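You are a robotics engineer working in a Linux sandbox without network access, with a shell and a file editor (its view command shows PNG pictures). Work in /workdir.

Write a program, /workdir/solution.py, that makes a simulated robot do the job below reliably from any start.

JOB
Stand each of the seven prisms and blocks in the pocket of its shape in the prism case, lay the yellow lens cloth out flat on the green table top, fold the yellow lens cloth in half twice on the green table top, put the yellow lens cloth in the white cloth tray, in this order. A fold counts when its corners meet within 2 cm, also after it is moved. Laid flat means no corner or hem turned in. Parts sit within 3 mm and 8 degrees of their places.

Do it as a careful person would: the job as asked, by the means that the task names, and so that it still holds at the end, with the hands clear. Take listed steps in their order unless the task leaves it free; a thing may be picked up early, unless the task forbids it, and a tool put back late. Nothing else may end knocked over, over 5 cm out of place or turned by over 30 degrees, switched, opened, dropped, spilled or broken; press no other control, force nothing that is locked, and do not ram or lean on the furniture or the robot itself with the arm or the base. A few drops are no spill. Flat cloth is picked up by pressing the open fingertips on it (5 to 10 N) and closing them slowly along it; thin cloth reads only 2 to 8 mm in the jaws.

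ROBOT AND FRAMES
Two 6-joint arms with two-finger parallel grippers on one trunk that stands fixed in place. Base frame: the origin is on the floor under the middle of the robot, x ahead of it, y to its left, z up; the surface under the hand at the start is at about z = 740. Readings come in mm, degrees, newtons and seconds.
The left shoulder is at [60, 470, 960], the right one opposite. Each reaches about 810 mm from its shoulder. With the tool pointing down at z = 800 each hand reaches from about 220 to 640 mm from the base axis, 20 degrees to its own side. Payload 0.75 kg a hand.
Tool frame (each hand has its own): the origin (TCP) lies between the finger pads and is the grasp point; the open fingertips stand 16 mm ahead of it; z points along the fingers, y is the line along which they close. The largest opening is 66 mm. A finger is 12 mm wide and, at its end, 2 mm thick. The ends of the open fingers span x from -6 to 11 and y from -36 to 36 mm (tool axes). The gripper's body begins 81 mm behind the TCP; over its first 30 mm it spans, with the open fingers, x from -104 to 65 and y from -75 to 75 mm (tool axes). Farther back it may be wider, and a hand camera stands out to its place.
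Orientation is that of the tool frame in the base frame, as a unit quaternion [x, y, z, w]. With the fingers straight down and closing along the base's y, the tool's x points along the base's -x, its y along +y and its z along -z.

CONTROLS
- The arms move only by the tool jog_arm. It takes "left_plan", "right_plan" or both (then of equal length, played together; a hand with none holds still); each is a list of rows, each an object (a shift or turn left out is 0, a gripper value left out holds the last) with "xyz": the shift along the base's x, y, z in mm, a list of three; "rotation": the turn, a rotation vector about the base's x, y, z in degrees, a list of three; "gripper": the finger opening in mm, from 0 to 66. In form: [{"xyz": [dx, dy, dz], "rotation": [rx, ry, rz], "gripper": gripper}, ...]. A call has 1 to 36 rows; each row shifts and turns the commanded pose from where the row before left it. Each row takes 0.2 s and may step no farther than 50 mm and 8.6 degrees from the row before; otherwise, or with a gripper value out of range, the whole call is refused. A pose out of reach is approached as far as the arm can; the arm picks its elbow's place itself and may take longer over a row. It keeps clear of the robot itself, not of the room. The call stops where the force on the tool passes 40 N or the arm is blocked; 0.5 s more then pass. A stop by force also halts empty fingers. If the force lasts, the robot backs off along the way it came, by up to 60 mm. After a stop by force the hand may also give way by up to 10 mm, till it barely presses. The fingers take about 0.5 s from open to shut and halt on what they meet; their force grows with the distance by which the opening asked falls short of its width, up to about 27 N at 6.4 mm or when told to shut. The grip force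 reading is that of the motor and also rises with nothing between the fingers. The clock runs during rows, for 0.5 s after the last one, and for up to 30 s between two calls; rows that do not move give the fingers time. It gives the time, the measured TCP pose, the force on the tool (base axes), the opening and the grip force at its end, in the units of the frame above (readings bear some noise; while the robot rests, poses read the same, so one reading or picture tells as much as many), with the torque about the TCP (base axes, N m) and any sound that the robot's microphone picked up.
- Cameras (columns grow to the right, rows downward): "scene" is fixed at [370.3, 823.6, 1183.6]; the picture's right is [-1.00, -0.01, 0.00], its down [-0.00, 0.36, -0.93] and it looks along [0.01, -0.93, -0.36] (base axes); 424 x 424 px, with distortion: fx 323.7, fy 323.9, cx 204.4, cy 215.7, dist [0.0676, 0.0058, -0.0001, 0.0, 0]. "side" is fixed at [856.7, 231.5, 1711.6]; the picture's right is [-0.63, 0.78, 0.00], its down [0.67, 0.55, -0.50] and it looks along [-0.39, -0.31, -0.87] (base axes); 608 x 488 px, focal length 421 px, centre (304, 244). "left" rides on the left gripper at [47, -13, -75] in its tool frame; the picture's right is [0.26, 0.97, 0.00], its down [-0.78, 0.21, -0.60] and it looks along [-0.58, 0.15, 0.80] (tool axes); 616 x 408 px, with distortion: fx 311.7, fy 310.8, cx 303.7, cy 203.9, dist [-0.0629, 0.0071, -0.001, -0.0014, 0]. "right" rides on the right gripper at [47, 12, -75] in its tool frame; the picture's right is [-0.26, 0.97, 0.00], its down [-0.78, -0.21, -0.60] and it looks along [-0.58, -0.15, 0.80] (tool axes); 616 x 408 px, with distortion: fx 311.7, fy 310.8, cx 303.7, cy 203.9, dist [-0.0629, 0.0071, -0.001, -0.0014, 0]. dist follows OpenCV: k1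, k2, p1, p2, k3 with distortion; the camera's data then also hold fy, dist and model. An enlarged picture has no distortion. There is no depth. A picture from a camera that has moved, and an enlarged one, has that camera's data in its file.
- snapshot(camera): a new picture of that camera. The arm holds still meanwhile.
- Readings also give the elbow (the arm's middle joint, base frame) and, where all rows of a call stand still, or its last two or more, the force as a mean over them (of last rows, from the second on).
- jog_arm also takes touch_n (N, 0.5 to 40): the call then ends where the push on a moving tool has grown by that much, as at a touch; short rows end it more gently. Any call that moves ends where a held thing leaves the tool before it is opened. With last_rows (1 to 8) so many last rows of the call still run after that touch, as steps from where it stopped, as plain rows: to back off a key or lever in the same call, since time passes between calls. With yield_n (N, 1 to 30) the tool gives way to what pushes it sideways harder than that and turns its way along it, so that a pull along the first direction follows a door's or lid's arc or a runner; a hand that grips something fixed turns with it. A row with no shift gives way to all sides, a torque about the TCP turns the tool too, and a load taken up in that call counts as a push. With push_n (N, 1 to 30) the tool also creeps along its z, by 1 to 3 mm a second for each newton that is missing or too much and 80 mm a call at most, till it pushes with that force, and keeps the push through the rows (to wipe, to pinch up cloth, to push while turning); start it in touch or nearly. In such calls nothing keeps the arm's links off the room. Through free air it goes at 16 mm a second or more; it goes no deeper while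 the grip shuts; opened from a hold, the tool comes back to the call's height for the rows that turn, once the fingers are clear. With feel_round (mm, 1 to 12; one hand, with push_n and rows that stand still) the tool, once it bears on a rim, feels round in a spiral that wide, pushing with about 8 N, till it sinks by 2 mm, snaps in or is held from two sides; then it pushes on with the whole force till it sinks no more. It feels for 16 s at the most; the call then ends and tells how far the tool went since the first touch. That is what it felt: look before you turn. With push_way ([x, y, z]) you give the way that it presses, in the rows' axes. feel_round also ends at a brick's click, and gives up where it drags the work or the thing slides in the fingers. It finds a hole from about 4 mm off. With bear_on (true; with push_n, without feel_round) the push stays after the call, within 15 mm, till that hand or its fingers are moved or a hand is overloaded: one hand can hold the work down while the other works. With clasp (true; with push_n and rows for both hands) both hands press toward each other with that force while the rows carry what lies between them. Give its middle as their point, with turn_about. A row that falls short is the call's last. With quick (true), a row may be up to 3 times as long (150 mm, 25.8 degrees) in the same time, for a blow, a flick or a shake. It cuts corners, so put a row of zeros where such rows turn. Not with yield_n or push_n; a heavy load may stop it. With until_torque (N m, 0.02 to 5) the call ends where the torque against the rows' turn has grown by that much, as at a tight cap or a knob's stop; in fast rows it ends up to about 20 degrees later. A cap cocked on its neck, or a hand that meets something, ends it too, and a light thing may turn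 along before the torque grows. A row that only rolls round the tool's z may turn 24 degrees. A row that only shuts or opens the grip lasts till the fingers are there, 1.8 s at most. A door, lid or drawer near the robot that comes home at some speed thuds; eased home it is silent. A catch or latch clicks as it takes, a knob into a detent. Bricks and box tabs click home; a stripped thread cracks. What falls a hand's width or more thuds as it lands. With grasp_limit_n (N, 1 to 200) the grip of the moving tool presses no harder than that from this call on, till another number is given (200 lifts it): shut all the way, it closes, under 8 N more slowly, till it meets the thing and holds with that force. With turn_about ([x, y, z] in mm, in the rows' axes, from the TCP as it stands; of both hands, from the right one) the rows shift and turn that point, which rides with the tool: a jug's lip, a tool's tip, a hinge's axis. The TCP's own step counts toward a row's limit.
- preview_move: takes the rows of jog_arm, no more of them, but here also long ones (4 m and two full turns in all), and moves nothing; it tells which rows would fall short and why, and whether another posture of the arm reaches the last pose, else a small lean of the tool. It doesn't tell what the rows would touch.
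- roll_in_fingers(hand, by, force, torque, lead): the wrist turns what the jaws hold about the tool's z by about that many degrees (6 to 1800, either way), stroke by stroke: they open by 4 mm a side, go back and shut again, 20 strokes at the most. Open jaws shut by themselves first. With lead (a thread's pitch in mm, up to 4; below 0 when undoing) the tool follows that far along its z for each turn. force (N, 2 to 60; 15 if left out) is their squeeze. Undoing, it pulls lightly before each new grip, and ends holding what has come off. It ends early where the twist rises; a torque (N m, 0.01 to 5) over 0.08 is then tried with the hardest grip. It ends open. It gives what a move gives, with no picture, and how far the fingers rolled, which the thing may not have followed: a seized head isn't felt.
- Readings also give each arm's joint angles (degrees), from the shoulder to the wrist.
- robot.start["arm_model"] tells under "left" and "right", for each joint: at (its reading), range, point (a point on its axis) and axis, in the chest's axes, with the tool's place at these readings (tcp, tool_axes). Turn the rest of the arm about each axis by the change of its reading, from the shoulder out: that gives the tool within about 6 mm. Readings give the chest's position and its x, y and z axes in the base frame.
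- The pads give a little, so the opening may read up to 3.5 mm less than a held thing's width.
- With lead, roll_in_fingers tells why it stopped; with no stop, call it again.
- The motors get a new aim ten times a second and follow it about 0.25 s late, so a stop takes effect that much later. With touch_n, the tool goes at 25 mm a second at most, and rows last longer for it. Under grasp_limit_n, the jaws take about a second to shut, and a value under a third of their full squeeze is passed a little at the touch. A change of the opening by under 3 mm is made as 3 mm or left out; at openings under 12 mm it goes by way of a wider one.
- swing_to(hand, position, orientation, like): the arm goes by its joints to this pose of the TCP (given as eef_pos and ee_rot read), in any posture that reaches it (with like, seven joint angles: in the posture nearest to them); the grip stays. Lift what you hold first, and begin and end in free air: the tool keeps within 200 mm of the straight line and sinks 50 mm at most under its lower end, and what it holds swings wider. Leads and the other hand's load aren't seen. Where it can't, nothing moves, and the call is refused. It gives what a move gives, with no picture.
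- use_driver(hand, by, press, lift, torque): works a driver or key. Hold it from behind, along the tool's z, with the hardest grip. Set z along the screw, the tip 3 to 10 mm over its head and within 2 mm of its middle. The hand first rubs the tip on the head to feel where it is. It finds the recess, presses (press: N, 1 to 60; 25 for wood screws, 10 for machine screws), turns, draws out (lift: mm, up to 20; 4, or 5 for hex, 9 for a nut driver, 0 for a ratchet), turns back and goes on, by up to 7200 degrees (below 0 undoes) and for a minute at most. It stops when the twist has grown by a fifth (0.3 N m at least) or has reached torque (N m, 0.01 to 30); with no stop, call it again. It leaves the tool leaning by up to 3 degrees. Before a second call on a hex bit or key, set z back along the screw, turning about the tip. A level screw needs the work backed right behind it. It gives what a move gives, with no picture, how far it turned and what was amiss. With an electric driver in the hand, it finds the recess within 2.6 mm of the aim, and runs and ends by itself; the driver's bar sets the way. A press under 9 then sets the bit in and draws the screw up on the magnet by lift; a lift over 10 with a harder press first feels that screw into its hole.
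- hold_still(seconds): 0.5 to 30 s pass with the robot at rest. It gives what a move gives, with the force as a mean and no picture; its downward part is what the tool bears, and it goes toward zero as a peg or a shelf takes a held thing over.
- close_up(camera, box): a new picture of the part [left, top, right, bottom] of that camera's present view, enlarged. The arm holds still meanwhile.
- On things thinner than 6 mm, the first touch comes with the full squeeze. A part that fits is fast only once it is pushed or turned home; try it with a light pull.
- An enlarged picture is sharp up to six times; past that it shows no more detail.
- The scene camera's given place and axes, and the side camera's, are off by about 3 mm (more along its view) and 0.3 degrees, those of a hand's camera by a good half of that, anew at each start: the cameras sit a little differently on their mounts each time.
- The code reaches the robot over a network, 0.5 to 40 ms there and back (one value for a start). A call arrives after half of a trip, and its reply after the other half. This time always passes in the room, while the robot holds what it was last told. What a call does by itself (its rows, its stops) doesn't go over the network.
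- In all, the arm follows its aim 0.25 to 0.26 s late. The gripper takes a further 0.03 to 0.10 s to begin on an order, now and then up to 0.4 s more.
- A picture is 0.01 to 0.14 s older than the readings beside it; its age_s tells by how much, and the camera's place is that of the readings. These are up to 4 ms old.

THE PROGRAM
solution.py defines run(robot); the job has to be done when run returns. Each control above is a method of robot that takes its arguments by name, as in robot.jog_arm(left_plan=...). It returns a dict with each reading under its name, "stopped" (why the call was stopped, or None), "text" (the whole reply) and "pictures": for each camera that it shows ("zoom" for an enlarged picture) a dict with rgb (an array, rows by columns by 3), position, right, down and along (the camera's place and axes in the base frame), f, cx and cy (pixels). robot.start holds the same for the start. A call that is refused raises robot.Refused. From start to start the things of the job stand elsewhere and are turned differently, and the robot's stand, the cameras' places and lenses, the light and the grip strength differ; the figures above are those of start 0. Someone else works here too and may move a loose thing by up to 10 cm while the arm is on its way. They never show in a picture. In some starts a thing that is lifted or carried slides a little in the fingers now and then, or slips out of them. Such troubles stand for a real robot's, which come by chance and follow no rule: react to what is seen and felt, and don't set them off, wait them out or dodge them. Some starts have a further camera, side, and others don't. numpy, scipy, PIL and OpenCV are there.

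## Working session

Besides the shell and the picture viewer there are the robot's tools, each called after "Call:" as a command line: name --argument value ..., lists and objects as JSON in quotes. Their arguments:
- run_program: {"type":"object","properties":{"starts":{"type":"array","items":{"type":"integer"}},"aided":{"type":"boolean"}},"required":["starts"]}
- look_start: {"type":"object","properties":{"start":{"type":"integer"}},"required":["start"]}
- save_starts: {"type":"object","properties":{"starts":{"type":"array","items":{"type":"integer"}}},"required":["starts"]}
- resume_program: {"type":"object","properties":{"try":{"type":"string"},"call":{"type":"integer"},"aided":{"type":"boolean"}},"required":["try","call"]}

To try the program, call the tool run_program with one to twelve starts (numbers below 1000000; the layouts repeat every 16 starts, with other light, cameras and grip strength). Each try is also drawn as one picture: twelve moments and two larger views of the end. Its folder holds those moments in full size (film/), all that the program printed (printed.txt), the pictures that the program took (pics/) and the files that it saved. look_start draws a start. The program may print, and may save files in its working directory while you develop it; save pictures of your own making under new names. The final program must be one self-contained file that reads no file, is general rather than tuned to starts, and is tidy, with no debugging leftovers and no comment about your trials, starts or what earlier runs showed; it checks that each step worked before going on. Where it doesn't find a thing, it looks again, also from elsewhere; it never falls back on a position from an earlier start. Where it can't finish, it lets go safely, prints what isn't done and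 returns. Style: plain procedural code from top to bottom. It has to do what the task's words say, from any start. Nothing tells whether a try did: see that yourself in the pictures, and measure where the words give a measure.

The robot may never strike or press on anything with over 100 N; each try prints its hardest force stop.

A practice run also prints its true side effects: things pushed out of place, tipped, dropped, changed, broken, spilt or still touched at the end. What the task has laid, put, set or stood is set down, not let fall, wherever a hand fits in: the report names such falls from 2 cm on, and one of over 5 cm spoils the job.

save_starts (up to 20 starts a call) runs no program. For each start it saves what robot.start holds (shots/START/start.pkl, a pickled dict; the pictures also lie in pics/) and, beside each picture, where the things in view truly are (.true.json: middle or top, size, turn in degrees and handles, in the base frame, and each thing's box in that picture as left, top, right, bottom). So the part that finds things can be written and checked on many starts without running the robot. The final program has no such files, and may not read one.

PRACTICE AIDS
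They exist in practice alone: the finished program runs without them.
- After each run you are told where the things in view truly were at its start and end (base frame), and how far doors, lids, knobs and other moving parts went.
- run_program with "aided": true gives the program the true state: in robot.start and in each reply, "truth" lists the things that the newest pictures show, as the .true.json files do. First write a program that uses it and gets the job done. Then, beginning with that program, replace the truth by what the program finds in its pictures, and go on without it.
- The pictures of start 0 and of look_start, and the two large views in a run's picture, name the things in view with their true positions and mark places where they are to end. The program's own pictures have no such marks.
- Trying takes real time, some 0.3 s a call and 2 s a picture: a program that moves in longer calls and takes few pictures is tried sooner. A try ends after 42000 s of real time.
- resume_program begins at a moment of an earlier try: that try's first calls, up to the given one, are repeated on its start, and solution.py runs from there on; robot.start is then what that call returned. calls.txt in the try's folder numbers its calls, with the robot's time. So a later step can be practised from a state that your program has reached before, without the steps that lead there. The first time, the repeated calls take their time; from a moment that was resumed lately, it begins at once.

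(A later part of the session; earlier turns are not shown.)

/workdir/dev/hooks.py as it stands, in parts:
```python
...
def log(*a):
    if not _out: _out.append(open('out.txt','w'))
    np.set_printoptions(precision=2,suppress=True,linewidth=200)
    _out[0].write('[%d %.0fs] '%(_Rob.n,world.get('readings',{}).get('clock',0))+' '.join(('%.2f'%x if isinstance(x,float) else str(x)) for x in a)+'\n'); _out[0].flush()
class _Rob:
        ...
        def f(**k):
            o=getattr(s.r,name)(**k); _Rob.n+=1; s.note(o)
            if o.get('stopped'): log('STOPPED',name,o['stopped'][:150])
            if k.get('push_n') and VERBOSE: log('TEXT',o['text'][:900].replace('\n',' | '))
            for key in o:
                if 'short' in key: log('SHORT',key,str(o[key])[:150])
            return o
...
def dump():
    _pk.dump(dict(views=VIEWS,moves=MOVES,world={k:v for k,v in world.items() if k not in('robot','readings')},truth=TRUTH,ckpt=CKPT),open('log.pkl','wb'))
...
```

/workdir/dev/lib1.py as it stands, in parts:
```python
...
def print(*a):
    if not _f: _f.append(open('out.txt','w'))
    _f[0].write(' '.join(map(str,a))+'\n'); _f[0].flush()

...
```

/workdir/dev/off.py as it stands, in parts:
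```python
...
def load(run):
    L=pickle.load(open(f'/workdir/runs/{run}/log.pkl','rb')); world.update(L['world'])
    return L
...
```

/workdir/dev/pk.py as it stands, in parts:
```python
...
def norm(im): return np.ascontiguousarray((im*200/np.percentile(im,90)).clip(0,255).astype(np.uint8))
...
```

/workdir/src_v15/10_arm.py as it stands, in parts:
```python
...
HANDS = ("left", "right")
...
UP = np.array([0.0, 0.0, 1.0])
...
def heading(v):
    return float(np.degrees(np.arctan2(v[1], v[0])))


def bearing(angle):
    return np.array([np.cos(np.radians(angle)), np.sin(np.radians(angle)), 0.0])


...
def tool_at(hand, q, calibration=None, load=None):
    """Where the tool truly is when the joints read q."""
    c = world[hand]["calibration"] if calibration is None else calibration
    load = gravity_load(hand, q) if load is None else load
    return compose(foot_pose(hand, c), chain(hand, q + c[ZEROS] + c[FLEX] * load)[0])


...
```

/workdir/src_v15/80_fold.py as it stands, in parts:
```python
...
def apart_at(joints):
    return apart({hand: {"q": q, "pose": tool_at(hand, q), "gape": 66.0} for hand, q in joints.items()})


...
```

```bash
cd /workdir && cat > dev/r2.py <<'E'
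exec(open('/workdir/dev/off.py').read())
import re
P=[]
for r in sorted(sum((glob.glob('/workdir/runs/%s*'%p) for p in sys.argv[1:]),[])):
    L=pickle.load(open(r+'/log.pkl','rb')); low=None; cyc=0; txt=open(r+'/out.txt').read().split('\n')
    lines=[(int(l[1:].split()[0]),l.split('] ',1)[1]) for l in txt if re.match(r'\[\d+ \d+s\]',l)]
    for v in L['views']:
        tag=v.get('result')
        if not tag: continue
        t=v['truth']['yellow lens cloth']; T=np.array(t['own_corners'])
        if tag=='brought' and pdist(T).min()>200:
            o=np.argsort(-T[:,0]); f=sorted(o[:2],key=lambda k:-T[k,1]); n=sorted(o[2:],key=lambda k:-T[k,1]); low=[f[0],n[0],n[1],f[1]]; cyc+=1
        elif low and tag=='brought': S=T[low]; n0=v['n']
        elif low and tag=='fold2':
            h=heading(T.mean(0)-np.array(t['centre'])); A=np.array([bearing(h+45),bearing(h-45),UP])
            P.append(dict(run=r[-3:],cyc=cyc,S=S,X=(T[low]-T[low[0]])@A.T,T=T[low],D=pdist(T).max(),log=[l for n,l in lines if n0<=n<=v['n']])); low=None
pickle.dump(P,open('/workdir/dev/f2.pkl','wb'))
P=[p for p in P if p['D']<45]; X=np.array([p['X'] for p in P]); S=np.array([p['S'] for p in P]); D=np.array([p['D'] for p in P])
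rs=lambda a:'med %s mad %s'%(np.median(a,0).round(1),(1.48*np.median(abs(a-np.median(a,0)),0)).round(1))
print(len(P)); print('bottom pair',rs(X[:,1]-X[:,0]),' in strip',rs(S[:,1]-S[:,0])); print('top pair',rs(X[:,3]-X[:,2]),' in strip',rs(S[:,3]-S[:,2])); print('landing',rs((X[:,2]+X[:,3]-X[:,0]-X[:,1])/2))
print('first',np.mean([p['D']<=20 for p in P if p['cyc']==1]),np.median([p['D'] for p in P if p['cyc']==1]),'later',np.mean([p['D']<=20 for p in P if p['cyc']>1]),np.median([p['D'] for p in P if p['cyc']>1]))
Y=X.copy(); Y[:,2:,:2]-=((X[:,2]+X[:,3]-X[:,0]-X[:,1])/2)[:,None,:2]; d=np.array([pdist(y).max() for y in Y]); print('now',np.mean(D<=20),np.mean(D<=16),'no landing error',np.mean(d<=20),np.mean(d<=16))
print('\n'.join(l[:200] for l in P[-3]['log']))
E
python3 dev/r2.py 115 116 117 118 119; python3 - <<'E'
import pickle,numpy as np
C=pickle.load(open('/workdir/dev/cyc.pkl','rb'))
for c in sorted((c for c in C if 'strip' in c),key=lambda c:-(c['strip'][40]+c['strip'].get(5,0)))[:40]:
    s=c['strip']; print('%d,%d(%d)>%s'%(s[40],s[5],s['T'],round(c['packet']['T']) if 'packet' in c else '-'),end='  ')
E
```

```text
99
bottom pair med [ 4. -2.  1.] mad [4.1 3.2 1.5]  in strip med [3. 2. 3.] mad [4.4 4.4 4.4]
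top pair med [-2.4  1.5  5. ] mad [6.3 6.7 5.9]  in strip med [-6. -2. -6.] mad [5.9 5.9 7.4]
landing med [0.4 0.3 6. ] mad [7.8 6.5 3.7]
first 0.6486486486486487 17.349351572897472 later 0.6290322580645161 18.694914313069557
now 0.6363636363636364 0.40404040404040403 no landing error 0.8585858585858586 0.6060606060606061
SEE area 0.44 [286. 118. 271. 143.] 15.91 ([[269, -153, 741], [543, -164, 745], [540, -170, 746], [275, -135, 745]], 0.48, 758.0)
MEASURES [295. 141. 277. 146.] 13
   verdict True true 19
RES brought max 274 ['2/1: -3 -6 +1', '3/0: +6 +18 +4']
CHECKPOINT brought2 618
 fold {'l': (-132, 40, (30, 40), 33), 'r': (138, 15, (30, 15), 11)}
 inspect {'l': ([243.0, -25.0], [251.0, -36.0], -132, 40, 33), 'r': ([261.0, -164.0], [266.0, -155.0], 138, 15, 11)}
PINCH l 2 17 off 0 lean 40 ang 90 r 541 k3 d101 z4 open 2.40 touch [42. -5.] pin [46. -7.]
PINCH r 2 17 off 0 lean 15 ang 90 r 376 k0 d3 z0 open 2.70 touch [42.  3.] pin [47.  4.]
  pinch () -> True open 2.4 2.7
  lying None
  REL under  |r
  aim left [-0. -3.] True
  aim right [4. 3.] True
  REL let go  |l |r 0:+27 -33 z29 1:+9 -22 z0 2:-1 -25 z3 3:+16 -39 z2
  smooth {'right': (44, 0)}
  REL before sweep  |r 0:+26 -21 z29 1:+8 -9 z0 2:-2 -12 z3 3:+16 -26 z2
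  smooth {'right': (44, 15)}
  smooth {'right': (44, 15)}
  REL before tread  |r 0:+13 -21 z21 1:+12 -8 z0 2:+1 -12 z2 3:+13 -30 z0
  smooth {'right': (44, 15)}
  REL smoothed  |r 0:-10 -26 z15 1:-4 -11 z0 2:-14 -15 z1 3:-11 -33 z0
fold_over () -> True open 15.9 14.4
SEE area 0.24 [147. 158. 136. 118.] 12.40 ([[582, -149, 756], [567, -155, 741], [577, -159, 742], [588, -145, 741]], 0.26, 765.0)
MEASURES [145. 163. 153. 139.] 11
   verdict True true 23
SEE area 0.24 [145. 157. 135. 119.] 13.02 ([[582, -149, 756], [567, -155, 741], [577, -159, 742], [588, -145, 741]], 0.26, 765.0)
RES fold2 max 23 ['1/0: -15 -6 -15', '2/0: -5 -10 -14', '2/1: +10 -4 +1', '3/0: +6 +4 -15', '3/1: +21 +10 +0', '3/2: +11 +14 -1']
MEASURES [146. 162. 152. 137.] 10
   verdict True true 23
46,49(22)>-  42,30(47)>-  34,37(88)>-  34,24(17)>-  25,31(11)>-  24,31(15)>-  23,30(11)>-  23,29(10)>-  23,28(11)>-  33,17(20)>-  20,28(11)>-  21,25(4)>-  19,27(30)>-  24,21(14)>-  19,26(41)>-  19,25(10)>-  18,27(10)>-  17,24(26)>-  15,21(53)>-  14,23(26)>-  17,20(15)>-  27,8(11)>-  18,17(16)>-  15,19(15)>-  16,16(7)>20  18,12(25)>-  14,16(34)>37  10,19(22)>-  13,16(11)>9  16,12(12)>22  14,14(11)>22  16,11(5)>18  12,14(14)>-  14,12(14)>24  13,13(8)>29  25,1(11)>26  13,13(17)>19  19,6(7)>12  24,1(6)>-  12,13(14)>27  
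```

```bash
cd /workdir && cat > dev/r3.py <<'E'
import glob,pickle,sys,re,numpy as np
for r in sorted(sum((glob.glob('/workdir/runs/%s*'%p) for p in sys.argv[1:]),[])):
    L=pickle.load(open(r+'/log.pkl','rb')); last={}; txt=open(r+'/out.txt').read().split('\n')
    lines=[(int(l[1:].split()[0]),l.split('] ',1)[1]) for l in txt if re.match(r'\[\d+ \d+s\]',l)]
    n0=[n for n,l in lines if 'CHECKPOINT prisms' in l][0]
    for v in L['views']:
        for name in ('prism case','black pad'):
            c=np.array(v['truth'][name]['centre'])
            if name in last and v['n']>n0 and np.linalg.norm(c-last[name][0])>1.5:
                print(r[-12:],name,last[name][1],v['n'],(c-last[name][0]).round(1))
                for n,l in lines:
                    if last[name][1]-2<=n<=v['n'] and not l.startswith(('SEE','CHECK','PINCH')): print('     ',n,l[:150])
            last[name]=(c,v['n'])
E
python3 dev/r3.py 117 118 119 | head -70; grep -B3 -A2 "passed its limit" runs/119_*/out.txt | sed 's/runs.119_start//; s/.out.txt//' | cut -c1-170 | head -60
```

```text
118_start143 prism case 1049 1074 [3. 3. 0.]
      1049  inspect {'l': ([264.0, -183.0], [268.0, -183.0], -87, 30, 53), 'r': ([552.0, -174.0], [543.0, -178.0], 93, 15, 21)}
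      1054 pinch () -> True open 1.7 1.7
      1069   near 187.00
      1070 lay_down () -> True open 1.7 1.3
118_start144 prism case 329 352 [3. 3. 0.]
      329  inspect {'l': ([388.0, -8.0], [390.0, -14.0], -15, 15, 1), 'r': ([576.0, -236.0], [574.0, -227.0], 44, 15, 1)}
      334 pinch () -> True open 2.0 1.6
      347   near 187.00
      348 lay_down () -> True open 2.0 1.6
118_start146 prism case 341 362 [3. 4. 0.]
      341  inspect {'l': ([331.0, -88.0], [333.0, -88.0], -83, 15, 8), 'r': ([540.0, -294.0], [540.0, -294.0], 150, 15, 17)}
      346 pinch () -> True open 2.8 2.4
      357   near 187.00
      358 lay_down () -> True open 2.2 2.1
118_start146 prism case 1342 1367 [3. 1. 0.]
      1342  inspect {'l': ([291.0, -181.0], [302.0, -182.0], -87, 30, 25)}
      1348 pinch () -> True open 3.5 2.0
      1362   near 187.00
      1363 lay_down () -> True open 3.5 1.8
118_start148 black pad 673 689 [ 2. -1.  0.]
      673  inspect {'l': ([420.0, 94.0], [416.0, 93.0], -125, 15, 5), 'r': ([340.0, -182.0], [336.0, -181.0], 127, 0, 7)}
      677 pinch () -> True open 6.3 1.7
      684   near 187.00
      685 lay_down () -> True open 2.0 1.7
119_start160 prism case 122 143 [5. 6. 0.]
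      122  inspect {'l': ([349.0, -94.0], [348.0, -93.0], -99, 30, 10), 'r': ([538.0, -318.0], [536.0, -315.0], 122, 0, 9)}
      127 pinch () -> True open 1.9 1.5
      138   near 187.00
      139 lay_down () -> True open 1.9 1.5
119_start164 black pad 82 91 [ 4. -5.  0.]
      82  inspect {'l': ([312.0, 69.0], [313.0, 70.0], -127, 15, 3), 'r': ([466.0, -124.0], [468.0, -122.0], 128, 15, 5)}
      91  inspect {'l': ([313.0, 70.0], [327.0, 57.0], -127, 15, 3)}
154-[235 458s] CHECKPOINT brought2 235
154-[235 458s]  fold {'l': (-120, 30, (15, 47), 42), 'r': (150, 15, (30, 15), 17)}
154-[238 463s]  inspect {'l': ([269.0, -23.0], [271.0, -28.0], -120, 30, 42), 'r': ([271.0, -168.0], [276.0, -169.0], 150, 15, 17)}
154:[243 469s] STOPPED jog_arm stopped in row 9 (right hand): the force on the tool passed its limit at 54 N (the readings are from after the stop); the commanded pose is
154-[244 473s] EARLY 2.00 4.40
154-[245 474s] PINCH l 2 13 off 15 lean 30 ang 90 r 540 k2 d136 z6 open 2.00 touch [36.  2.] pin [37. -3.]
--
154-[1291 2524s] CHECKPOINT brought2 1291
154-[1291 2524s]  fold {'l': (-134, 40, (30, 40), 30), 'r': (135, 15, (30, 15), 11)}
154-[1294 2529s]  inspect {'l': ([261.0, -33.0], [262.0, -39.0], -134, 40, 30), 'r': ([259.0, -168.0], [261.0, -162.0], 135, 15, 11)}
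154:[1299 2535s] STOPPED jog_arm stopped in row 11 (right hand): the force on the tool passed its limit at 55 N (the readings are from after the stop); the commanded pose
154-[1300 2544s] PINCH l 2 14 off 0 lean 40 ang 90 r 548 k2 d116 z0 open 2.70 touch [38. -5.] pin [39. -6.]
154-[1300 2544s] PINCH r 2 14 off 0 lean 15 ang 90 r 367 k2 d6 z0 open 2.40 touch [36.  3.] pin [33.  4.]
--
156-[215 421s] CHECKPOINT brought2 215
156-[215 421s]  fold {'l': (-129, 40, (30, 40), 27), 'r': (141, 15, (30, 15), 8)}
156-[218 426s]  inspect {'l': ([256.0, -37.0], [256.0, -41.0], -129, 40, 27), 'r': ([271.0, -179.0], [280.0, -172.0], 141, 15, 8)}
156:[223 432s] STOPPED jog_arm stopped in row 11 (right hand): the force on the tool passed its limit at 54 N (the readings are from after the stop); the commanded pose i
156-[224 437s] PINCH l 2 13 off 0 lean 40 ang 90 r 547 k1 d127 z6 open 2.20 touch [35. -5.] pin [38. -9.]
156-[224 437s] PINCH r 2 13 off 0 lean 15 ang 90 r 370 k2 d4 z16 open 1.90 touch [35.  3.] pin [33.  3.]
--
156-[1242 2401s] PINCH r 1 14 off -45 lean -15 ang 98 r 625 k1 d1 z1 open 1.60 touch [ 27. -13.] pin [ 23. -18.]
156-[1242 2401s] pinch () -> True open 1.8 1.6
156-[1242 2401s] lay_down () -> False open 1.8 1.6
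156:[1245 2410s] STOPPED jog_arm stopped in row 16 (right hand): the force on the tool passed its limit at 40 N (the readings are from after the stop) (hand on the other 
156-[1249 2418s] SEE area 0.79 [260. 271. 276. 242.] 23.32 ([[308, -141, 746], [581, -114, 759], [610, 125, 750], [346, 130, 757]], 0.83, 760.0)
156-[1249 2418s] STATE 0.83 t20  | d21 z10 s-20 b-5 | d13 z17 s17 b21 | d13 z 6 s21 b 3 | d 9 z19 s 0 b-2 [268 290 293 227] [457  -5] -2
--
156-[1427 2782s] CHECKPOINT brought2 1427
156-[1427 2782s]  fold {'l': (-138, 40, (30, 40), 30), 'r': (134, 15, (30, 15), 8)}
156-[1430 2787s]  inspect {'l': ([259.0, -16.0], [260.0, -16.0], -138, 40, 30), 'r': ([250.0, -171.0], [261.0, -165.0], 134, 15, 8)}
156:[1435 2793s] STOPPED jog_arm stopped in row 9 (right hand): the force on the tool passed its limit at 51 N (the readings are from after the stop); the commanded pose 
156-[1436 2797s] PINCH l 2 13 off 0 lean 40 ang 90 r 525 k1 d128 z5 open 2.50 touch [35. -5.] pin [38. -6.]
156-[1436 2797s] PINCH r 2 13 off 0 lean 15 ang 90 r 365 k2 d6 z5 open 1.70 touch [36.  2.] pin [32.  4.]
--
160-[299 572s] CHECKPOINT brought2 299
160-[299 572s]  fold {'l': (-133, 40, (15, 40), 38), 'r': (136, 15, (30, 15), 9)}
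160-[302 578s]  inspect {'l': ([253.0, -49.0], [254.0, -54.0], -133, 40, 38), 'r': ([257.0, -191.0], [260.0, -183.0], 136, 15, 9)}
160:[307 584s] STOPPED jog_arm stopped in row 8 (right hand): the force on the tool passed its limit at 58 N (the readings are from after the stop); the commanded pose is
160-[308 588s] PINCH l 2 13 off 0 lean 40 ang 90 r 558 k1 d135 z8 open 9.10 touch [35. -3.] pin [36. -7.]
160-[308 588s] PINCH r 2 13 off 0 lean 15 ang 90 r 349 k0 d8 z7 open 2.30 touch [35.  1.] pin [28.  2.]
--
160-[1567 3189s] CHECKPOINT brought2 1567
160-[1567 3189s]  fold {'l': (-132, 40, (15, 40), 36), 'r': (138, 15, (30, 15), 9)}
160-[1570 3194s]  inspect {'l': ([250.0, -50.0], [250.0, -54.0], -132, 40, 36), 'r': ([257.0, -193.0], [260.0, -190.0], 138, 15, 9)}
160:[1575 3200s] STOPPED jog_arm stopped in row 10 (right hand): the force on the tool passed its limit at 59 N (the readings are from after the stop); the commanded pose
160-[1576 3205s] PINCH l 2 13 off 0 lean 40 ang 90 r 557 k3 d137 z7 open 8.70 touch [36. -5.] pin [36. -8.]
160-[1576 3205s] PINCH r 2 13 off 0 lean 15 ang 90 r 344 k3 d4 z7 open 2.30 touch [35.  1.] pin [22.  3.]
--
162-[293 568s] CHECKPOINT brought2 293
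162-[293 568s]  fold {'l': (-133, 40, (15, 40), 31), 'r': (137, 15, (30, 15), 8)}
162-[296 574s]  inspect {'l': ([259.0, -44.0], [262.0, -51.0], -133, 40, 31), 'r': ([260.0, -186.0], [271.0, -184.0], 137, 15, 8)}
162:[301 579s] STOPPED jog_arm stopped in row 10 (right hand): the force on the tool passed its limit at 57 N (the readings are from after the stop); the commanded pose i
162-[302 583s] PINCH l 2 14 off 0 lean 40 ang 90 r 559 k3 d123 z1 open 2.40 touch [38. -3.] pin [38. -6.]
162-[302 583s] PINCH r 2 14 off 0 lean 15 ang 90 r 355 k2 d7 z0 open 2.00 touch [35.  2.] pin [34.  2.]
```

```bash
cd /workdir && grep -l "(hand on\|on the other\|itself" runs/1[01]*/out.txt | head -20; grep -h "STOPPED" runs/1[01]*/out.txt | grep -v "held thing" | sed -E 's/^\[[^]]*\] *//; s/[0-9.-]+/N/g' | cut -c1-160 | sort | uniq -c | sort -rn | head; grep -A12 "^.1232 \|^.123[3-9] " runs/119_start156/out.txt | cut -c1-200 | head -14; sed -n 1240,1250p runs/119_start156/calls.txt | cut -c1-400
```

```text
runs/113_start101/out.txt
runs/113_start110/out.txt
runs/115_start119/out.txt
runs/118_start151/out.txt
runs/119_start156/out.txt
runs/119_start158/out.txt
     36 STOPPED jog_arm stopped in row N (right hand): the force on the tool passed its limit at N N (the readings are from after the stop); the commanded pose is now t
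      5 STOPPED jog_arm stopped in row N (right hand): the arm was blocked (hand on the other arm); the commanded pose is now the measured one
      3 STOPPED jog_arm stopped in row N (right hand): the force on the tool passed its limit at N N (the readings are from after the stop) (hand on the other arm); the
      3 STOPPED jog_arm stopped in row N (left hand): the force on the tool passed its limit at N N (the readings are from after the stop); the commanded pose is now th
      3 STOPPED jog_arm stopped in row N (left hand): the arm was blocked (hand on the other arm); the commanded pose is now the measured one
      1 STOPPED jog_arm stopped in row N (left hand): the force on the tool passed its limit at N N (the readings are from after the stop) (hand on the other arm); the 
      1 STOPPED jog_arm stopped in row N (left hand): the arm was blocked (arm near the other arm); the commanded pose is now the measured one
[1232 2386s] PINCH l 1 9 off -15 lean 30 ang 99 r 645 k0 d8 z2 open 1.70 touch [ 23. -11.] pin [ 17. -13.]
[1232 2386s] PINCH r 1 9 off -45 lean -15 ang 98 r 616 k1 d1 z6 open 1.10 touch [ 19. -15.] pin [ 15. -22.]
[1236 2391s]  inspect {'r': ([581.0, -142.0], [584.0, -128.0], 180, -15, 25)}
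[1241 2399s] EARLY 1.70 4.30
[1242 2401s] PINCH r 1 14 off -45 lean -15 ang 98 r 625 k1 d1 z1 open 1.60 touch [ 27. -13.] pin [ 23. -18.]
[1242 2401s] pinch () -> True open 1.8 1.6
[1242 2401s] lay_down () -> False open 1.8 1.6
[1245 2410s] STOPPED jog_arm stopped in row 16 (right hand): the force on the tool passed its limit at 40 N (the readings are from after the stop) (hand on the other arm); the com
[1249 2418s] SEE area 0.79 [260. 271. 276. 242.] 23.32 ([[308, -141, 746], [581, -114, 759], [610, 125, 750], [346, 130, 757]], 0.83, 760.0)
[1249 2418s] STATE 0.83 t20  | d21 z10 s-20 b-5 | d13 z17 s17 b21 | d13 z 6 s21 b 3 | d 9 z19 s 0 b-2 [268 290 293 227] [457  -5] -2
[1249 2418s] CHECKPOINT w6 1249
[1249 2418s] CHOSE {'left': ([316.0, -136.0], 16), 'right': ([591.0, -117.0], 15)}
[1252 2424s]  inspect {'l': ([316.0, -136.0], [316.0, -137.0], -43, 30, 9), 'r': ([591.0, -117.0], [584.0, -110.0], -178, -30, 25)}
[1257 2432s] PINCH l 1 9 off 0 lean 30 ang 104 r 658 k0 d9 z5 open 1.70 touch [24. -6.] pin [ 15. -15.]
1240 2396.3 s jog_arm
1241 2399.2 s jog_arm
1242 2401.4 s jog_arm
1243 2407.9 s jog_arm
1244 2409.8 s jog_arm
1245 2413.6 s jog_arm
1246 2415.5 s jog_arm
1247 2417.9 s jog_arm
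1248 2417.9 s snapshot
1249 2417.9 s snapshot
1250 2423.5 s jog_arm
```

```bash
cd /workdir && sed -n 95,206p src/10_arm.py
```

```text
JOINT_HIGH = np.array([175.0, 70.0, 178.0, 175.0, 126.0, 175.0])
SENSE = {"left": np.array([-1, 1, 1, -1, 1, -1.0]), "right": np.ones(6)}
TOOL_AXES = turn(1, 90.0)
USUAL_WRIST = np.array([0.0, 0.0, 0.0, 0.0, 90.0, 0.0])


def chain(hand, q):
    """Tool pose, elbow and wrist of the ideal arm at the joint angles q."""
    q = q * SENSE[hand]
    waist = turn(2, q[0])
    elbow = world[hand]["shoulder"] + waist @ turn(1, q[1] + ELBOW_SET)[:, 2] * UPPER_ARM
    forearm = waist @ turn(1, q[1] + q[2] - 90.0)
    wrist = elbow + forearm[:, 0] * FOREARM
    R = forearm @ turn(0, q[3]) @ turn(1, q[4]) @ turn(0, q[5]) @ TOOL_AXES
    return (wrist + R[:, 2] * HAND_LENGTH, R), elbow, wrist


def ideal_joints(hand, pose, near):
    """Joint angles of the ideal arm for a pose, with the wrist's posture nearest to `near`; None beyond reach."""
    d = pose[0] - pose[1][:, 2] * HAND_LENGTH - world[hand]["shoulder"]
    span, rise = np.linalg.norm(d), np.degrees(np.arctan2(d[2], np.hypot(d[0], d[1])))
    if not 60.0 < span < UPPER_ARM + FOREARM - 0.5:
        return None
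    at_shoulder = np.degrees(np.arccos((UPPER_ARM ** 2 + span ** 2 - FOREARM ** 2) / (2 * UPPER_ARM * span)))
    at_wrist = np.degrees(np.arccos((FOREARM ** 2 + span ** 2 - UPPER_ARM ** 2) / (2 * FOREARM * span)))
    waist, shoulder, pitch = heading(d), 90.0 - rise - at_shoulder - ELBOW_SET, at_wrist - rise
    W = (turn(2, waist) @ turn(1, pitch)).T @ pose[1] @ TOOL_AXES.T
    bend = np.degrees(np.arccos(np.clip(W[0, 0], -1, 1)))
    roll, spin = heading([-W[2, 0], W[1, 0]]), heading([W[0, 2], W[0, 1]])
    options = [np.array([waist, shoulder, pitch + 90.0 - shoulder, *w]) * SENSE[hand]
               for w in ((roll, bend, spin), (wrap(roll + 180.0), -bend, wrap(spin + 180.0)))]
    return min(options, key=lambda q: np.abs(q - near)[3:5].sum())


def gravity_load(hand, q):
    """Rough torque of the arm's weight on each joint, in N m."""
    (_, R), elbow, wrist = chain(hand, q)
    shoulder, waist = world[hand]["shoulder"], q[0] * SENSE[hand][0]
    out, along = bearing(waist), unit(wrist - elbow)
    hand_centre = wrist + 90.0 * R[:, 2] - 15.0 * R[:, 0]
    moment = np.cross(hand_centre - wrist, -UP) * 0.009
    pitch_axis = to_matrix(along * q[3] * SENSE[hand][3]) @ bearing(waist + 90.0)
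    at_elbow = ((hand_centre - elbow) * 0.009 + (wrist - elbow) * 0.0035) @ out
    at_shoulder = at_elbow + (elbow - shoulder) @ out * 0.020
    return np.array([0.0, at_shoulder, at_elbow, moment @ along, moment @ pitch_axis, moment @ R[:, 2]]) * SENSE[hand]


# The calibration of an arm: joint zeros, joint flex, shift and tilt of its foot, shift and tilt of its camera.
ZEROS, FLEX, FOOT_SHIFT, FOOT_TILT, LENS_SHIFT, LENS_TILT = (
    slice(0, 6), slice(6, 12), slice(12, 15), slice(15, 18), slice(18, 21), slice(21, 24))
CALIBRATION_SPREAD = np.array([1.0, 0.8, 0.8, 3.0, 2.0, 3.0] + [0.01, 0.06, 0.1, 0.5, 0.5, 0.01]
                              + [1.0] * 3 + [0.3] * 3 + [2.0] * 3 + [0.2] * 3)


def foot_pose(hand, calibration):
    R, shoulder = to_matrix(calibration[FOOT_TILT]), world[hand]["shoulder"]
    return shoulder - R @ shoulder + calibration[FOOT_SHIFT], R


def tool_at(hand, q, calibration=None, load=None):
    """Where the tool truly is when the joints read q."""
    c = world[hand]["calibration"] if calibration is None else calibration
    load = gravity_load(hand, q) if load is None else load
    return compose(foot_pose(hand, c), chain(hand, q + c[ZEROS] + c[FLEX] * load)[0])


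def camera_mount(hand, calibration=None):
    c = world[hand]["calibration"] if calibration is None else calibration
    position, R = world[hand]["mount"]
    return position + c[LENS_SHIFT], to_matrix(c[LENS_TILT]) @ R


def joints_for(hand, pose, near=None, margin=2.0):
    """Joint readings that truly bring the tool to a pose; None if it is out of reach."""
    c = world[hand]["calibration"]
    near = world[hand]["q"] if near is None else near
    q = ideal_joints(hand, compose(inverse(foot_pose(hand, c)), pose), near + c[ZEROS])
    if q is None:
        return None
    q = q - c[ZEROS] - c[FLEX] * gravity_load(hand, q - c[ZEROS])
    room = np.array([1.0, 1.0, 4.0, 3.0, 2.0, 3.0]) * margin
    return q if np.all((q > JOINT_LOW + room) & (q < JOINT_HIGH - room)) else None


def posture_for(hand, pose, margin=2.0):
    """Joints for a pose with the wrist bent the usual way and clear of its straight position; else None."""
    q = joints_for(hand, pose, USUAL_WRIST, margin)
    return q if q is not None and q[4] > 14.0 and abs(q[3]) < 110.0 else None


def tool(hand):
    return tool_at(hand, world[hand]["q"])


def opening(hand):
    return world["readings"][hand + "_opening"]


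def read_joints(hand, readings):
    """Joint angles, sharpened with the finer readings of the elbow and the tool."""
    q = np.array(readings[hand + "_joint angles"], float)[JOINTS]
    R = Rotation.from_quat(readings[hand + "_ee_rot"]).as_matrix()

    def misfit(x):
        (position, axes), elbow, _ = chain(hand, x)
        twist = axes @ R.T
        return np.r_[(x - q) / 0.04, (position - readings[hand + "_eef_pos"]) / 0.15,
                     (elbow - readings[hand + "_elbow"]) / 0.2, (twist - twist.T)[[2, 0, 1], [1, 2, 0]] / 0.0016]

    r = misfit(q)
    slope = np.array([(misfit(q + 0.01 * e) - r) / 0.01 for e in np.eye(6)]).T
    return q - np.linalg.lstsq(slope, r, rcond=None)[0]
```

```bash
cd /workdir && for f in runs/113_start101 runs/113_start110 runs/115_start119 runs/118_start151 runs/119_start158; do echo == $f; grep -B4 -A1 "other arm" $f/out.txt | cut -c1-170 | head -14; done; cat > dev/r4.py <<'E'
exec(open('/workdir/dev/off.py').read())
# closeness of the two hands along all moves
for r in sys.argv[1:]:
    L=load(r); q={h:None for h in HANDS}; M=L['moves']; i=0
    while i<len(M):
        grp=[M[i]]
        if i+1<len(M) and M[i+1][0]!=M[i][0] and len(M[i+1][2])==len(M[i][2]) and M[i+1][5] is M[i][5]: grp.append(M[i+1])
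        i+=len(grp); P={m[0]:m[2] for m in grp}; n=len(grp[0][2])
        if all(h in P or q[h] is not None for h in HANDS):
            A=[apart_at({h:P[h][k] if h in P else q[h] for h in HANDS}) for k in range(0,n,2)]
            if min(A)<12 or not grp[0][4]: print(r,i,list(P),n,'min %.0f at %d'%(min(A),2*np.argmin(A)),'ends %.0f %.0f'%(A[0],A[-1]),grp[0][4],[(tool_at(h,P[h][0])[0].round().astype(int).tolist(),tool_at(h,P[h][-1])[0].round().astype(int).tolist()) if h in P else tool_at(h,q[h])[0].round().astype(int).tolist() for h in HANDS])
        for m in grp: q[m[0]]=m[3]
E
python3 dev/r4.py 113_start101 113_start110 115_start119 118_start151 119_start156 119_start158 2>&1 | cut -c1-200 | head -60
```

```text
== runs/113_start101
[665 1020s] pinch () -> False open 23.9 23.9
[668 1024s] SEE area 0.51 [207. 216. 157. 279.] 26.24 ([[399, 56, 741], [557, 49, 752], [462, -138, 751], [468, -173, 741]], 0.53, 766.0)
[668 1024s] CHECKPOINT w11 668
[668 1024s] CHOSE {'left': ([565.0, 77.0], 9), 'right': ([394.0, 50.0], 16)}
[669 1024s] STOPPED jog_arm stopped in row 23 (right hand): the arm was blocked (hand on the other arm); the commanded pose is now the measured one
[673 1031s]  inspect {'l': ([565.0, 77.0], [565.0, 68.0], -1, 30, 14), 'r': ([394.0, 50.0], [393.0, 50.0], -164, -30, 21)}
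[674 1031s] STOPPED jog_arm stopped in row 2 (left hand): the arm was blocked (arm near the other arm); the commanded pose is now the measured one
[678 1040s] PINCH l 1 9 off -30 lean 30 ang 118 r 645 k1 d20 z11 open 2.30 touch [28. -4.] pin [32.  2.]
== runs/113_start110
[523 832s] lay_down () -> False open 2.7 1.6
[528 845s] SEE area 0.57 [219. 247. 202. 240.] 53.70 ([[357, -208, 758], [552, -231, 753], [550, -18, 741], [352, 46, 741]], 0.59, 782.0)
[528 845s] CHECKPOINT w14 528
[528 845s] CHOSE {'left': ([567.0, -9.0], 16), 'right': ([355.0, 44.0], 19)}
[529 845s] STOPPED jog_arm stopped in row 26 (right hand): the arm was blocked (hand on the other arm); the commanded pose is now the measured one
[533 852s]  inspect {'l': ([567.0, -9.0], [563.0, -16.0], -50, 40, 33), 'r': ([355.0, 44.0], [355.0, 44.0], -179, -15, 15)}
[538 863s] PINCH l 1 9 off -15 lean 40 ang 98 r 699 k2 d13 z0 open 2.70 touch [26.  2.] pin [18. 10.]
[538 863s] PINCH r 1 9 off -29 lean -15 ang 100 r 592 k3 d3 z0 open 1.80 touch [23. -6.] pin [18. -1.]
[538 863s] pinch () -> True open 2.7 1.8
[538 863s] lay_down () -> False open 2.7 1.8
[541 871s] STOPPED jog_arm stopped in row 14 (left hand): the force on the tool passed its limit at 40 N (the readings are from after the stop) (hand on the other arm); t
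[549 881s] SEE area 0.58 [217. 245. 203. 233.] 44.21 ([[358, -210, 759], [556, -225, 752], [538, 3, 746], [352, 31, 741]], 0.6, 782.0)
--
[770 1371s] SEE area 0.92 [280. 278. 278. 281.] 14.70 ([[580, -244, 741], [295, -260, 741], [256, 21, 741], [537, 45, 741]], 0.97, 751.0)
== runs/115_start119
[554 1120s] flatten () -> False open 65.5 65.9
[557 1120s] SEE area 0.90 [289. 288. 271. 276.] 9.97 ([[259, 64, 741], [548, 51, 755], [511, -231, 741], [247, -226, 741]], 0.96, 755.0)
[557 1120s] STATE 0.96 t15  | d11 z15 s 2 b 1 | d 7 z 1 s 1 b 0 | d12 z 1 s 5 b 6 | d18 z 1 s 4 b12 [293 296 271 282] [403 -86] -1
[557 1120s] CHOSE {'left': ([555.0, 52.0], 5), 'right': ([267.0, 62.0], 5)}
[558 1120s] STOPPED jog_arm stopped in row 20 (right hand): the arm was blocked (hand on the other arm); the commanded pose is now the measured one
[564 1130s]  inspect {'l': ([555.0, 52.0], [552.0, 49.0], 164, -30, 31), 'r': ([267.0, 62.0], [266.0, 61.0], 42, 0, 5)}
== runs/118_start151
[983 1780s]  inspect {'r': ([561.0, -160.0], [566.0, -141.0], 180, -15, 23)}
[987 1788s] PINCH r 1 9 off -45 lean -15 ang 90 r 603 k2 d2 z0 open 1.50 touch [ 19. -15.] pin [ 16. -21.]
[987 1788s] pinch () -> True open 1.7 1.5
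[987 1788s] lay_down () -> False open 1.7 1.5
[990 1792s] STOPPED jog_arm stopped in row 15 (right hand): the force on the tool passed its limit at 40 N (the readings are from after the stop) (hand on the other arm);
[994 1800s] SEE area 0.45 [283. 133. 277. 133.] 7.43 ([[285, -154, 742], [285, -163, 748], [567, -129, 748], [552, -129, 761]], 0.5, 761.0)
== runs/119_start158
[306 598s] PINCH r 1 9 off 30 lean 15 ang 101 r 544 k3 d2 z2 open 1.70 touch [21. 11.] pin [20. 10.]
[306 598s] pinch () -> True open 1.7 1.7
[306 598s] NO PLAN
[306 598s] lay_down () -> False open 1.7 1.7
[310 605s] STOPPED jog_arm stopped in row 6 (left hand): the arm was blocked (hand on the other arm); the commanded pose is now the measured one
[311 607s] STOPPED jog_arm stopped in row 5 (left hand): the arm was blocked (hand on the other arm); the commanded pose is now the measured one
[316 614s] SEE area 0.75 [223. 287. 233. 274.] 12.27 ([[346, -273, 751], [537, -250, 749], [529, 18, 754], [332, 4, 741]], 0.8, 759.0)
113_start101 305 ['right'] 69 min 205 at 42 ends 739 551 False [[340, 471, 1022], ([629, -329, 761], [553, -150, 764])]
113_start101 513 ['left', 'right'] 25 min 32 at 24 ends 81 32 False [([579, 36, 766], [342, 82, 1097]), ([570, -164, 761], [341, -111, 1097])]
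113_start101 588 ['left', 'right'] 25 min 0 at 10 ends 141 0 False [([341, 132, 1128], [496, 70, 827]), ([355, -191, 1127], [397, 42, 827])]
113_start101 589 ['left'] 4 min 0 at 0 ends 0 0 True [([495, 99, 846], [496, 70, 827]), [474, -53, 866]]
113_start101 590 ['left'] 2 min 0 at 0 ends 0 0 True [([502, 75, 839], [496, 70, 827]), [474, -53, 866]]
113_start101 592 ['left', 'right'] 15 min 0 at 0 ends 0 35 False [([511, 81, 851], [565, 60, 770]), ([474, -53, 867], [395, 43, 770])]
113_start101 594 ['left', 'right'] 14 min 0 at 0 ends 0 31 True [([510, 80, 848], [565, 60, 765]), ([474, -52, 865], [395, 43, 765])]
113_start101 596 ['left', 'right'] 12 min 0 at 0 ends 0 31 True [([521, 75, 851], [565, 60, 765]), ([461, -33, 855], [395, 43, 765])]
113_start101 602 ['left', 'right'] 23 min 0 at 8 ends 40 111 True [([552, 45, 805], [301, 141, 1140]), ([390, 24, 796], [299, -170, 1139])]
113_start101 683 ['left', 'right'] 21 min 0 at 18 ends 111 0 True [([307, 136, 1138], [417, -6, 826]), ([304, -168, 1135], [499, -131, 827])]
113_start101 685 ['left', 'right'] 8 min 3 at 0 ends 3 30 True [([416, -2, 823], [416, 29, 769]), ([503, -129, 824], [542, -106, 771])]
113_start101 692 ['left', 'right'] 30 min 10 at 2 ends 16 38 True [([431, 24, 759], [340, 64, 1097]), ([542, -91, 759], [341, -95, 1097])]
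113_start101 862 ['left', 'right'] 12 min 9 at 6 ends 93 89 True [([301, 129, 1126], [305, -68, 827]), ([309, -167, 1129], [509, -179, 827])]
113_start101 908 ['left', 'right'] 4 min 75 at 2 ends 86 75 False [([338, 97, 1099], [341, 89, 1097]), ([339, -126, 1097], [341, -120, 1097])]
113_start101 938 ['left', 'right'] 12 min 10 at 6 ends 103 40 True [([309, 134, 1127], [412, 69, 804]), ([307, -164, 1129], [493, -97, 803])]
113_start101 948 ['left', 'right'] 16 min 3 at 8 ends 48 30 True [([458, 65, 803], [383, 69, 804]), ([385, -99, 802], [455, -100, 803])]
113_start101 1097 ['left', 'right'] 2 min 83 at 0 ends 83 83 False [([341, 112, 1096], [341, 114, 1097]), ([342, -142, 1098], [342, -144, 1097])]
113_start101 1127 ['left', 'right'] 11 min 0 at 6 ends 94 32 True [([308, 128, 1128], [339, -66, 827]), ([312, -165, 1128], [502, -136, 827])]
113_start101 1136 ['left', 'right'] 41 min 12 at 2 ends 27 33 True [([380, -137, 762], [340, 71, 1097]), ([551, -98, 760], [340, -102, 1097])]
113_start101 1176 ['left', 'right'] 15 min 0 at 14 ends 156 0 True [([329, 147, 1125], [306, -14, 827]), ([356, -178, 1131], [398, -155, 827])]
113_start101 1178 ['left', 'right'] 8 min 8 at 0 ends 8 49 True [([307, -9, 824], [348, 10, 770]), ([401, -159, 825], [439, -186, 771])]
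113_start101 1216 ['left'] 7 min 12 at 2 ends 12 24 True [([559, 58, 766], [555, 69, 808]), [368, 45, 758]]
113_start101 1218 ['left', 'right'] 14 min 0 at 0 ends 0 108 True [([551, 61, 832], [324, 112, 1141]), ([388, 65, 816], [313, -191, 1139])]
113_start101 1268 ['left', 'right'] 12 min 0 at 2 ends 8 88 True [([530, 83, 810], [323, 134, 1140]), ([373, 58, 817], [320, -169, 1139])]
113_start101 1270 ['left', 'right'] 21 min 2 at 14 ends 101 20 True [([323, 129, 1129], [349, -93, 827]), ([325, -168, 1126], [527, -138, 827])]
113_start110 386 ['left', 'right'] 17 min 7 at 16 ends 142 7 True [([285, 103, 1130], [298, 86, 826]), ([327, -197, 1132], [401, -59, 827])]
113_start110 462 ['left', 'right'] 7 min 0 at 0 ends 0 2 True [([555, -34, 763], [545, -22, 803]), ([371, -50, 763], [375, -54, 808])]
113_start110 464 ['left', 'right'] 19 min 0 at 0 ends 0 147 True [([536, -20, 805], [284, 107, 1134]), ([380, -58, 819], [322, -203, 1139])]
113_start110 466 ['left', 'right'] 26 min 0 at 8 ends 138 0 False [([287, 103, 1120], [503, 54, 826]), ([328, -197, 1131], [377, 36, 827])]
113_start110 467 ['left'] 2 min 0 at 0 ends 0 0 True [([489, 50, 826], [503, 54, 826]), [451, -34, 836]]
113_start110 468 ['left'] 2 min 0 at 0 ends 0 0 True [([498, 46, 833], [503, 54, 826]), [451, -34, 836]]
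113_start110 470 ['left', 'right'] 14 min 0 at 0 ends 0 30 True [([521, 61, 832], [554, -19, 770]), ([449, -32, 841], [358, 36, 771])]
113_start110 480 ['left', 'right'] 26 min 0 at 4 ends 29 137 False [([532, -18, 798], [284, 107, 1134]), ([354, 20, 808], [322, -203, 1139])]
113_start110 481 ['left'] 9 min 0 at 0 ends 0 13 True [([423, -19, 923], [284, 107, 1134]), [321, -10, 966]]
113_start110 482 ['left'] 9 min 0 at 0 ends 0 13 True [([407, -6, 928], [284, 107, 1134]), [321, -10, 966]]
113_start110 484 ['left', 'right'] 15 min 0 at 0 ends 0 225 True [([415, -8, 920], [407, 97, 1135]), ([317, -10, 975], [376, -237, 1130])]
113_start110 766 ['left', 'right'] 26 min 0 at 8 ends 120 0 True [([290, 104, 1128], [458, 51, 827]), ([320, -201, 1135], [301, 18, 826])]
113_start110 767 ['left'] 6 min 0 at 0 ends 0 21 True [([405, 61, 967], [458, 51, 827]), [339, -86, 996]]
113_start110 768 ['left'] 6 min 0 at 0 ends 0 21 True [([405, 61, 967], [458, 51, 827]), [339, -86, 996]]
113_start110 770 ['left', 'right'] 20 min 0 at 0 ends 0 56 False [([400, 62, 975], [528, 37, 770]), ([337, -83, 987], [268, 14, 769])]
113_start110 772 ['left', 'right'] 14 min 0 at 0 ends 0 53 False [([461, 54, 858], [528, 37, 765]), ([365, -74, 868], [268, 14, 764])]
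113_start110 774 ['left', 'right'] 8 min 0 at 0 ends 0 0 True [([477, 43, 835], [467, 46, 879]), ([396, -86, 841], [397, -85, 888])]
113_start110 776 ['left', 'right'] 9 min 0 at 0 ends 0 0 False [([470, 42, 889], [458, 51, 827]), ([396, -74, 897], [301, 18, 826])]
113_start110 777 ['left'] 4 min 0 at 0 ends 0 0 True [([470, 58, 856], [458, 51, 827]), [412, -72, 873]]
113_start110 778 ['left'] 2 min 0 at 0 ends 0 0 True [([463, 52, 836], [458, 51, 827]), [412, -72, 873]]
113_start110 779 ['right'] 7 min 0 at 0 ends 0 0 True [[451, 46, 824], ([404, -65, 868], [301, 18, 826])]
113_start110 780 ['right'] 7 min 0 at 0 ends 0 0 True [[451, 46, 824], ([402, -53, 871], [301, 18, 826])]
113_start110 782 ['left', 'right'] 16 min 0 at 0 ends 0 52 True [([449, 44, 819], [528, 30, 770]), ([405, -58, 872], [271, 10, 769])]
113_start110 784 ['left', 'right'] 15 min 0 at 0 ends 0 54 False [([443, 40, 816], [528, 30, 765]), ([402, -55, 870], [271, 10, 764])]
113_start110 786 ['left', 'right'] 8 min 0 at 0 ends 0 0 True [([439, 40, 820], [428, 43, 864]), ([406, -59, 876], [405, -59, 923])]
113_start110 788 ['left', 'right'] 6 min 0 at 0 ends 0 0 True [([435, 40, 870], [458, 51, 827]), ([397, -45, 923], [301, 18, 826])]
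113_start110 789 ['left'] 4 min 0 at 0 ends 0 0 True [([441, 42, 858], [458, 51, 827]), [410, -52, 925]]
113_start110 790 ['right'] 6 min 0 at 0 ends 0 0 True [[456, 47, 828], ([396, -40, 912], [301, 18, 826])]
113_start110 791 ['right'] 6 min 0 at 0 ends 0 0 True [[456, 47, 828], ([396, -39, 907], [301, 18, 826])]
113_start110 793 ['left', 'right'] 17 min 0 at 0 ends 0 41 True [([458, 48, 821], [523, 22, 770]), ([402, -46, 911], [278, 4, 769])]
113_start110 795 ['left', 'right'] 16 min 0 at 0 ends 0 37 True [([454, 40, 815], [523, 22, 765]), ([398, -42, 905], [278, 4, 764])]
113_start110 797 ['left', 'right'] 16 min 0 at 0 ends 0 37 True [([455, 38, 814], [523, 22, 765]), ([399, -44, 905], [278, 4, 764])]
113_start110 799 ['left', 'right'] 7 min 0 at 0 ends 0 0 True [([452, 36, 819], [441, 38, 861]), ([404, -45, 913], [402, -45, 959])]
113_start110 801 ['left', 'right'] 23 min 0 at 0 ends 0 147 True [([458, 51, 872], [282, 104, 1134]), ([367, -26, 980], [319, -206, 1139])]
113_start110 881 ['left', 'right'] 13 min 0 at 2 ends 28 138 True [([487, -56, 818], [269, 120, 1134]), ([315, -137, 814], [306, -196, 1139])]
```

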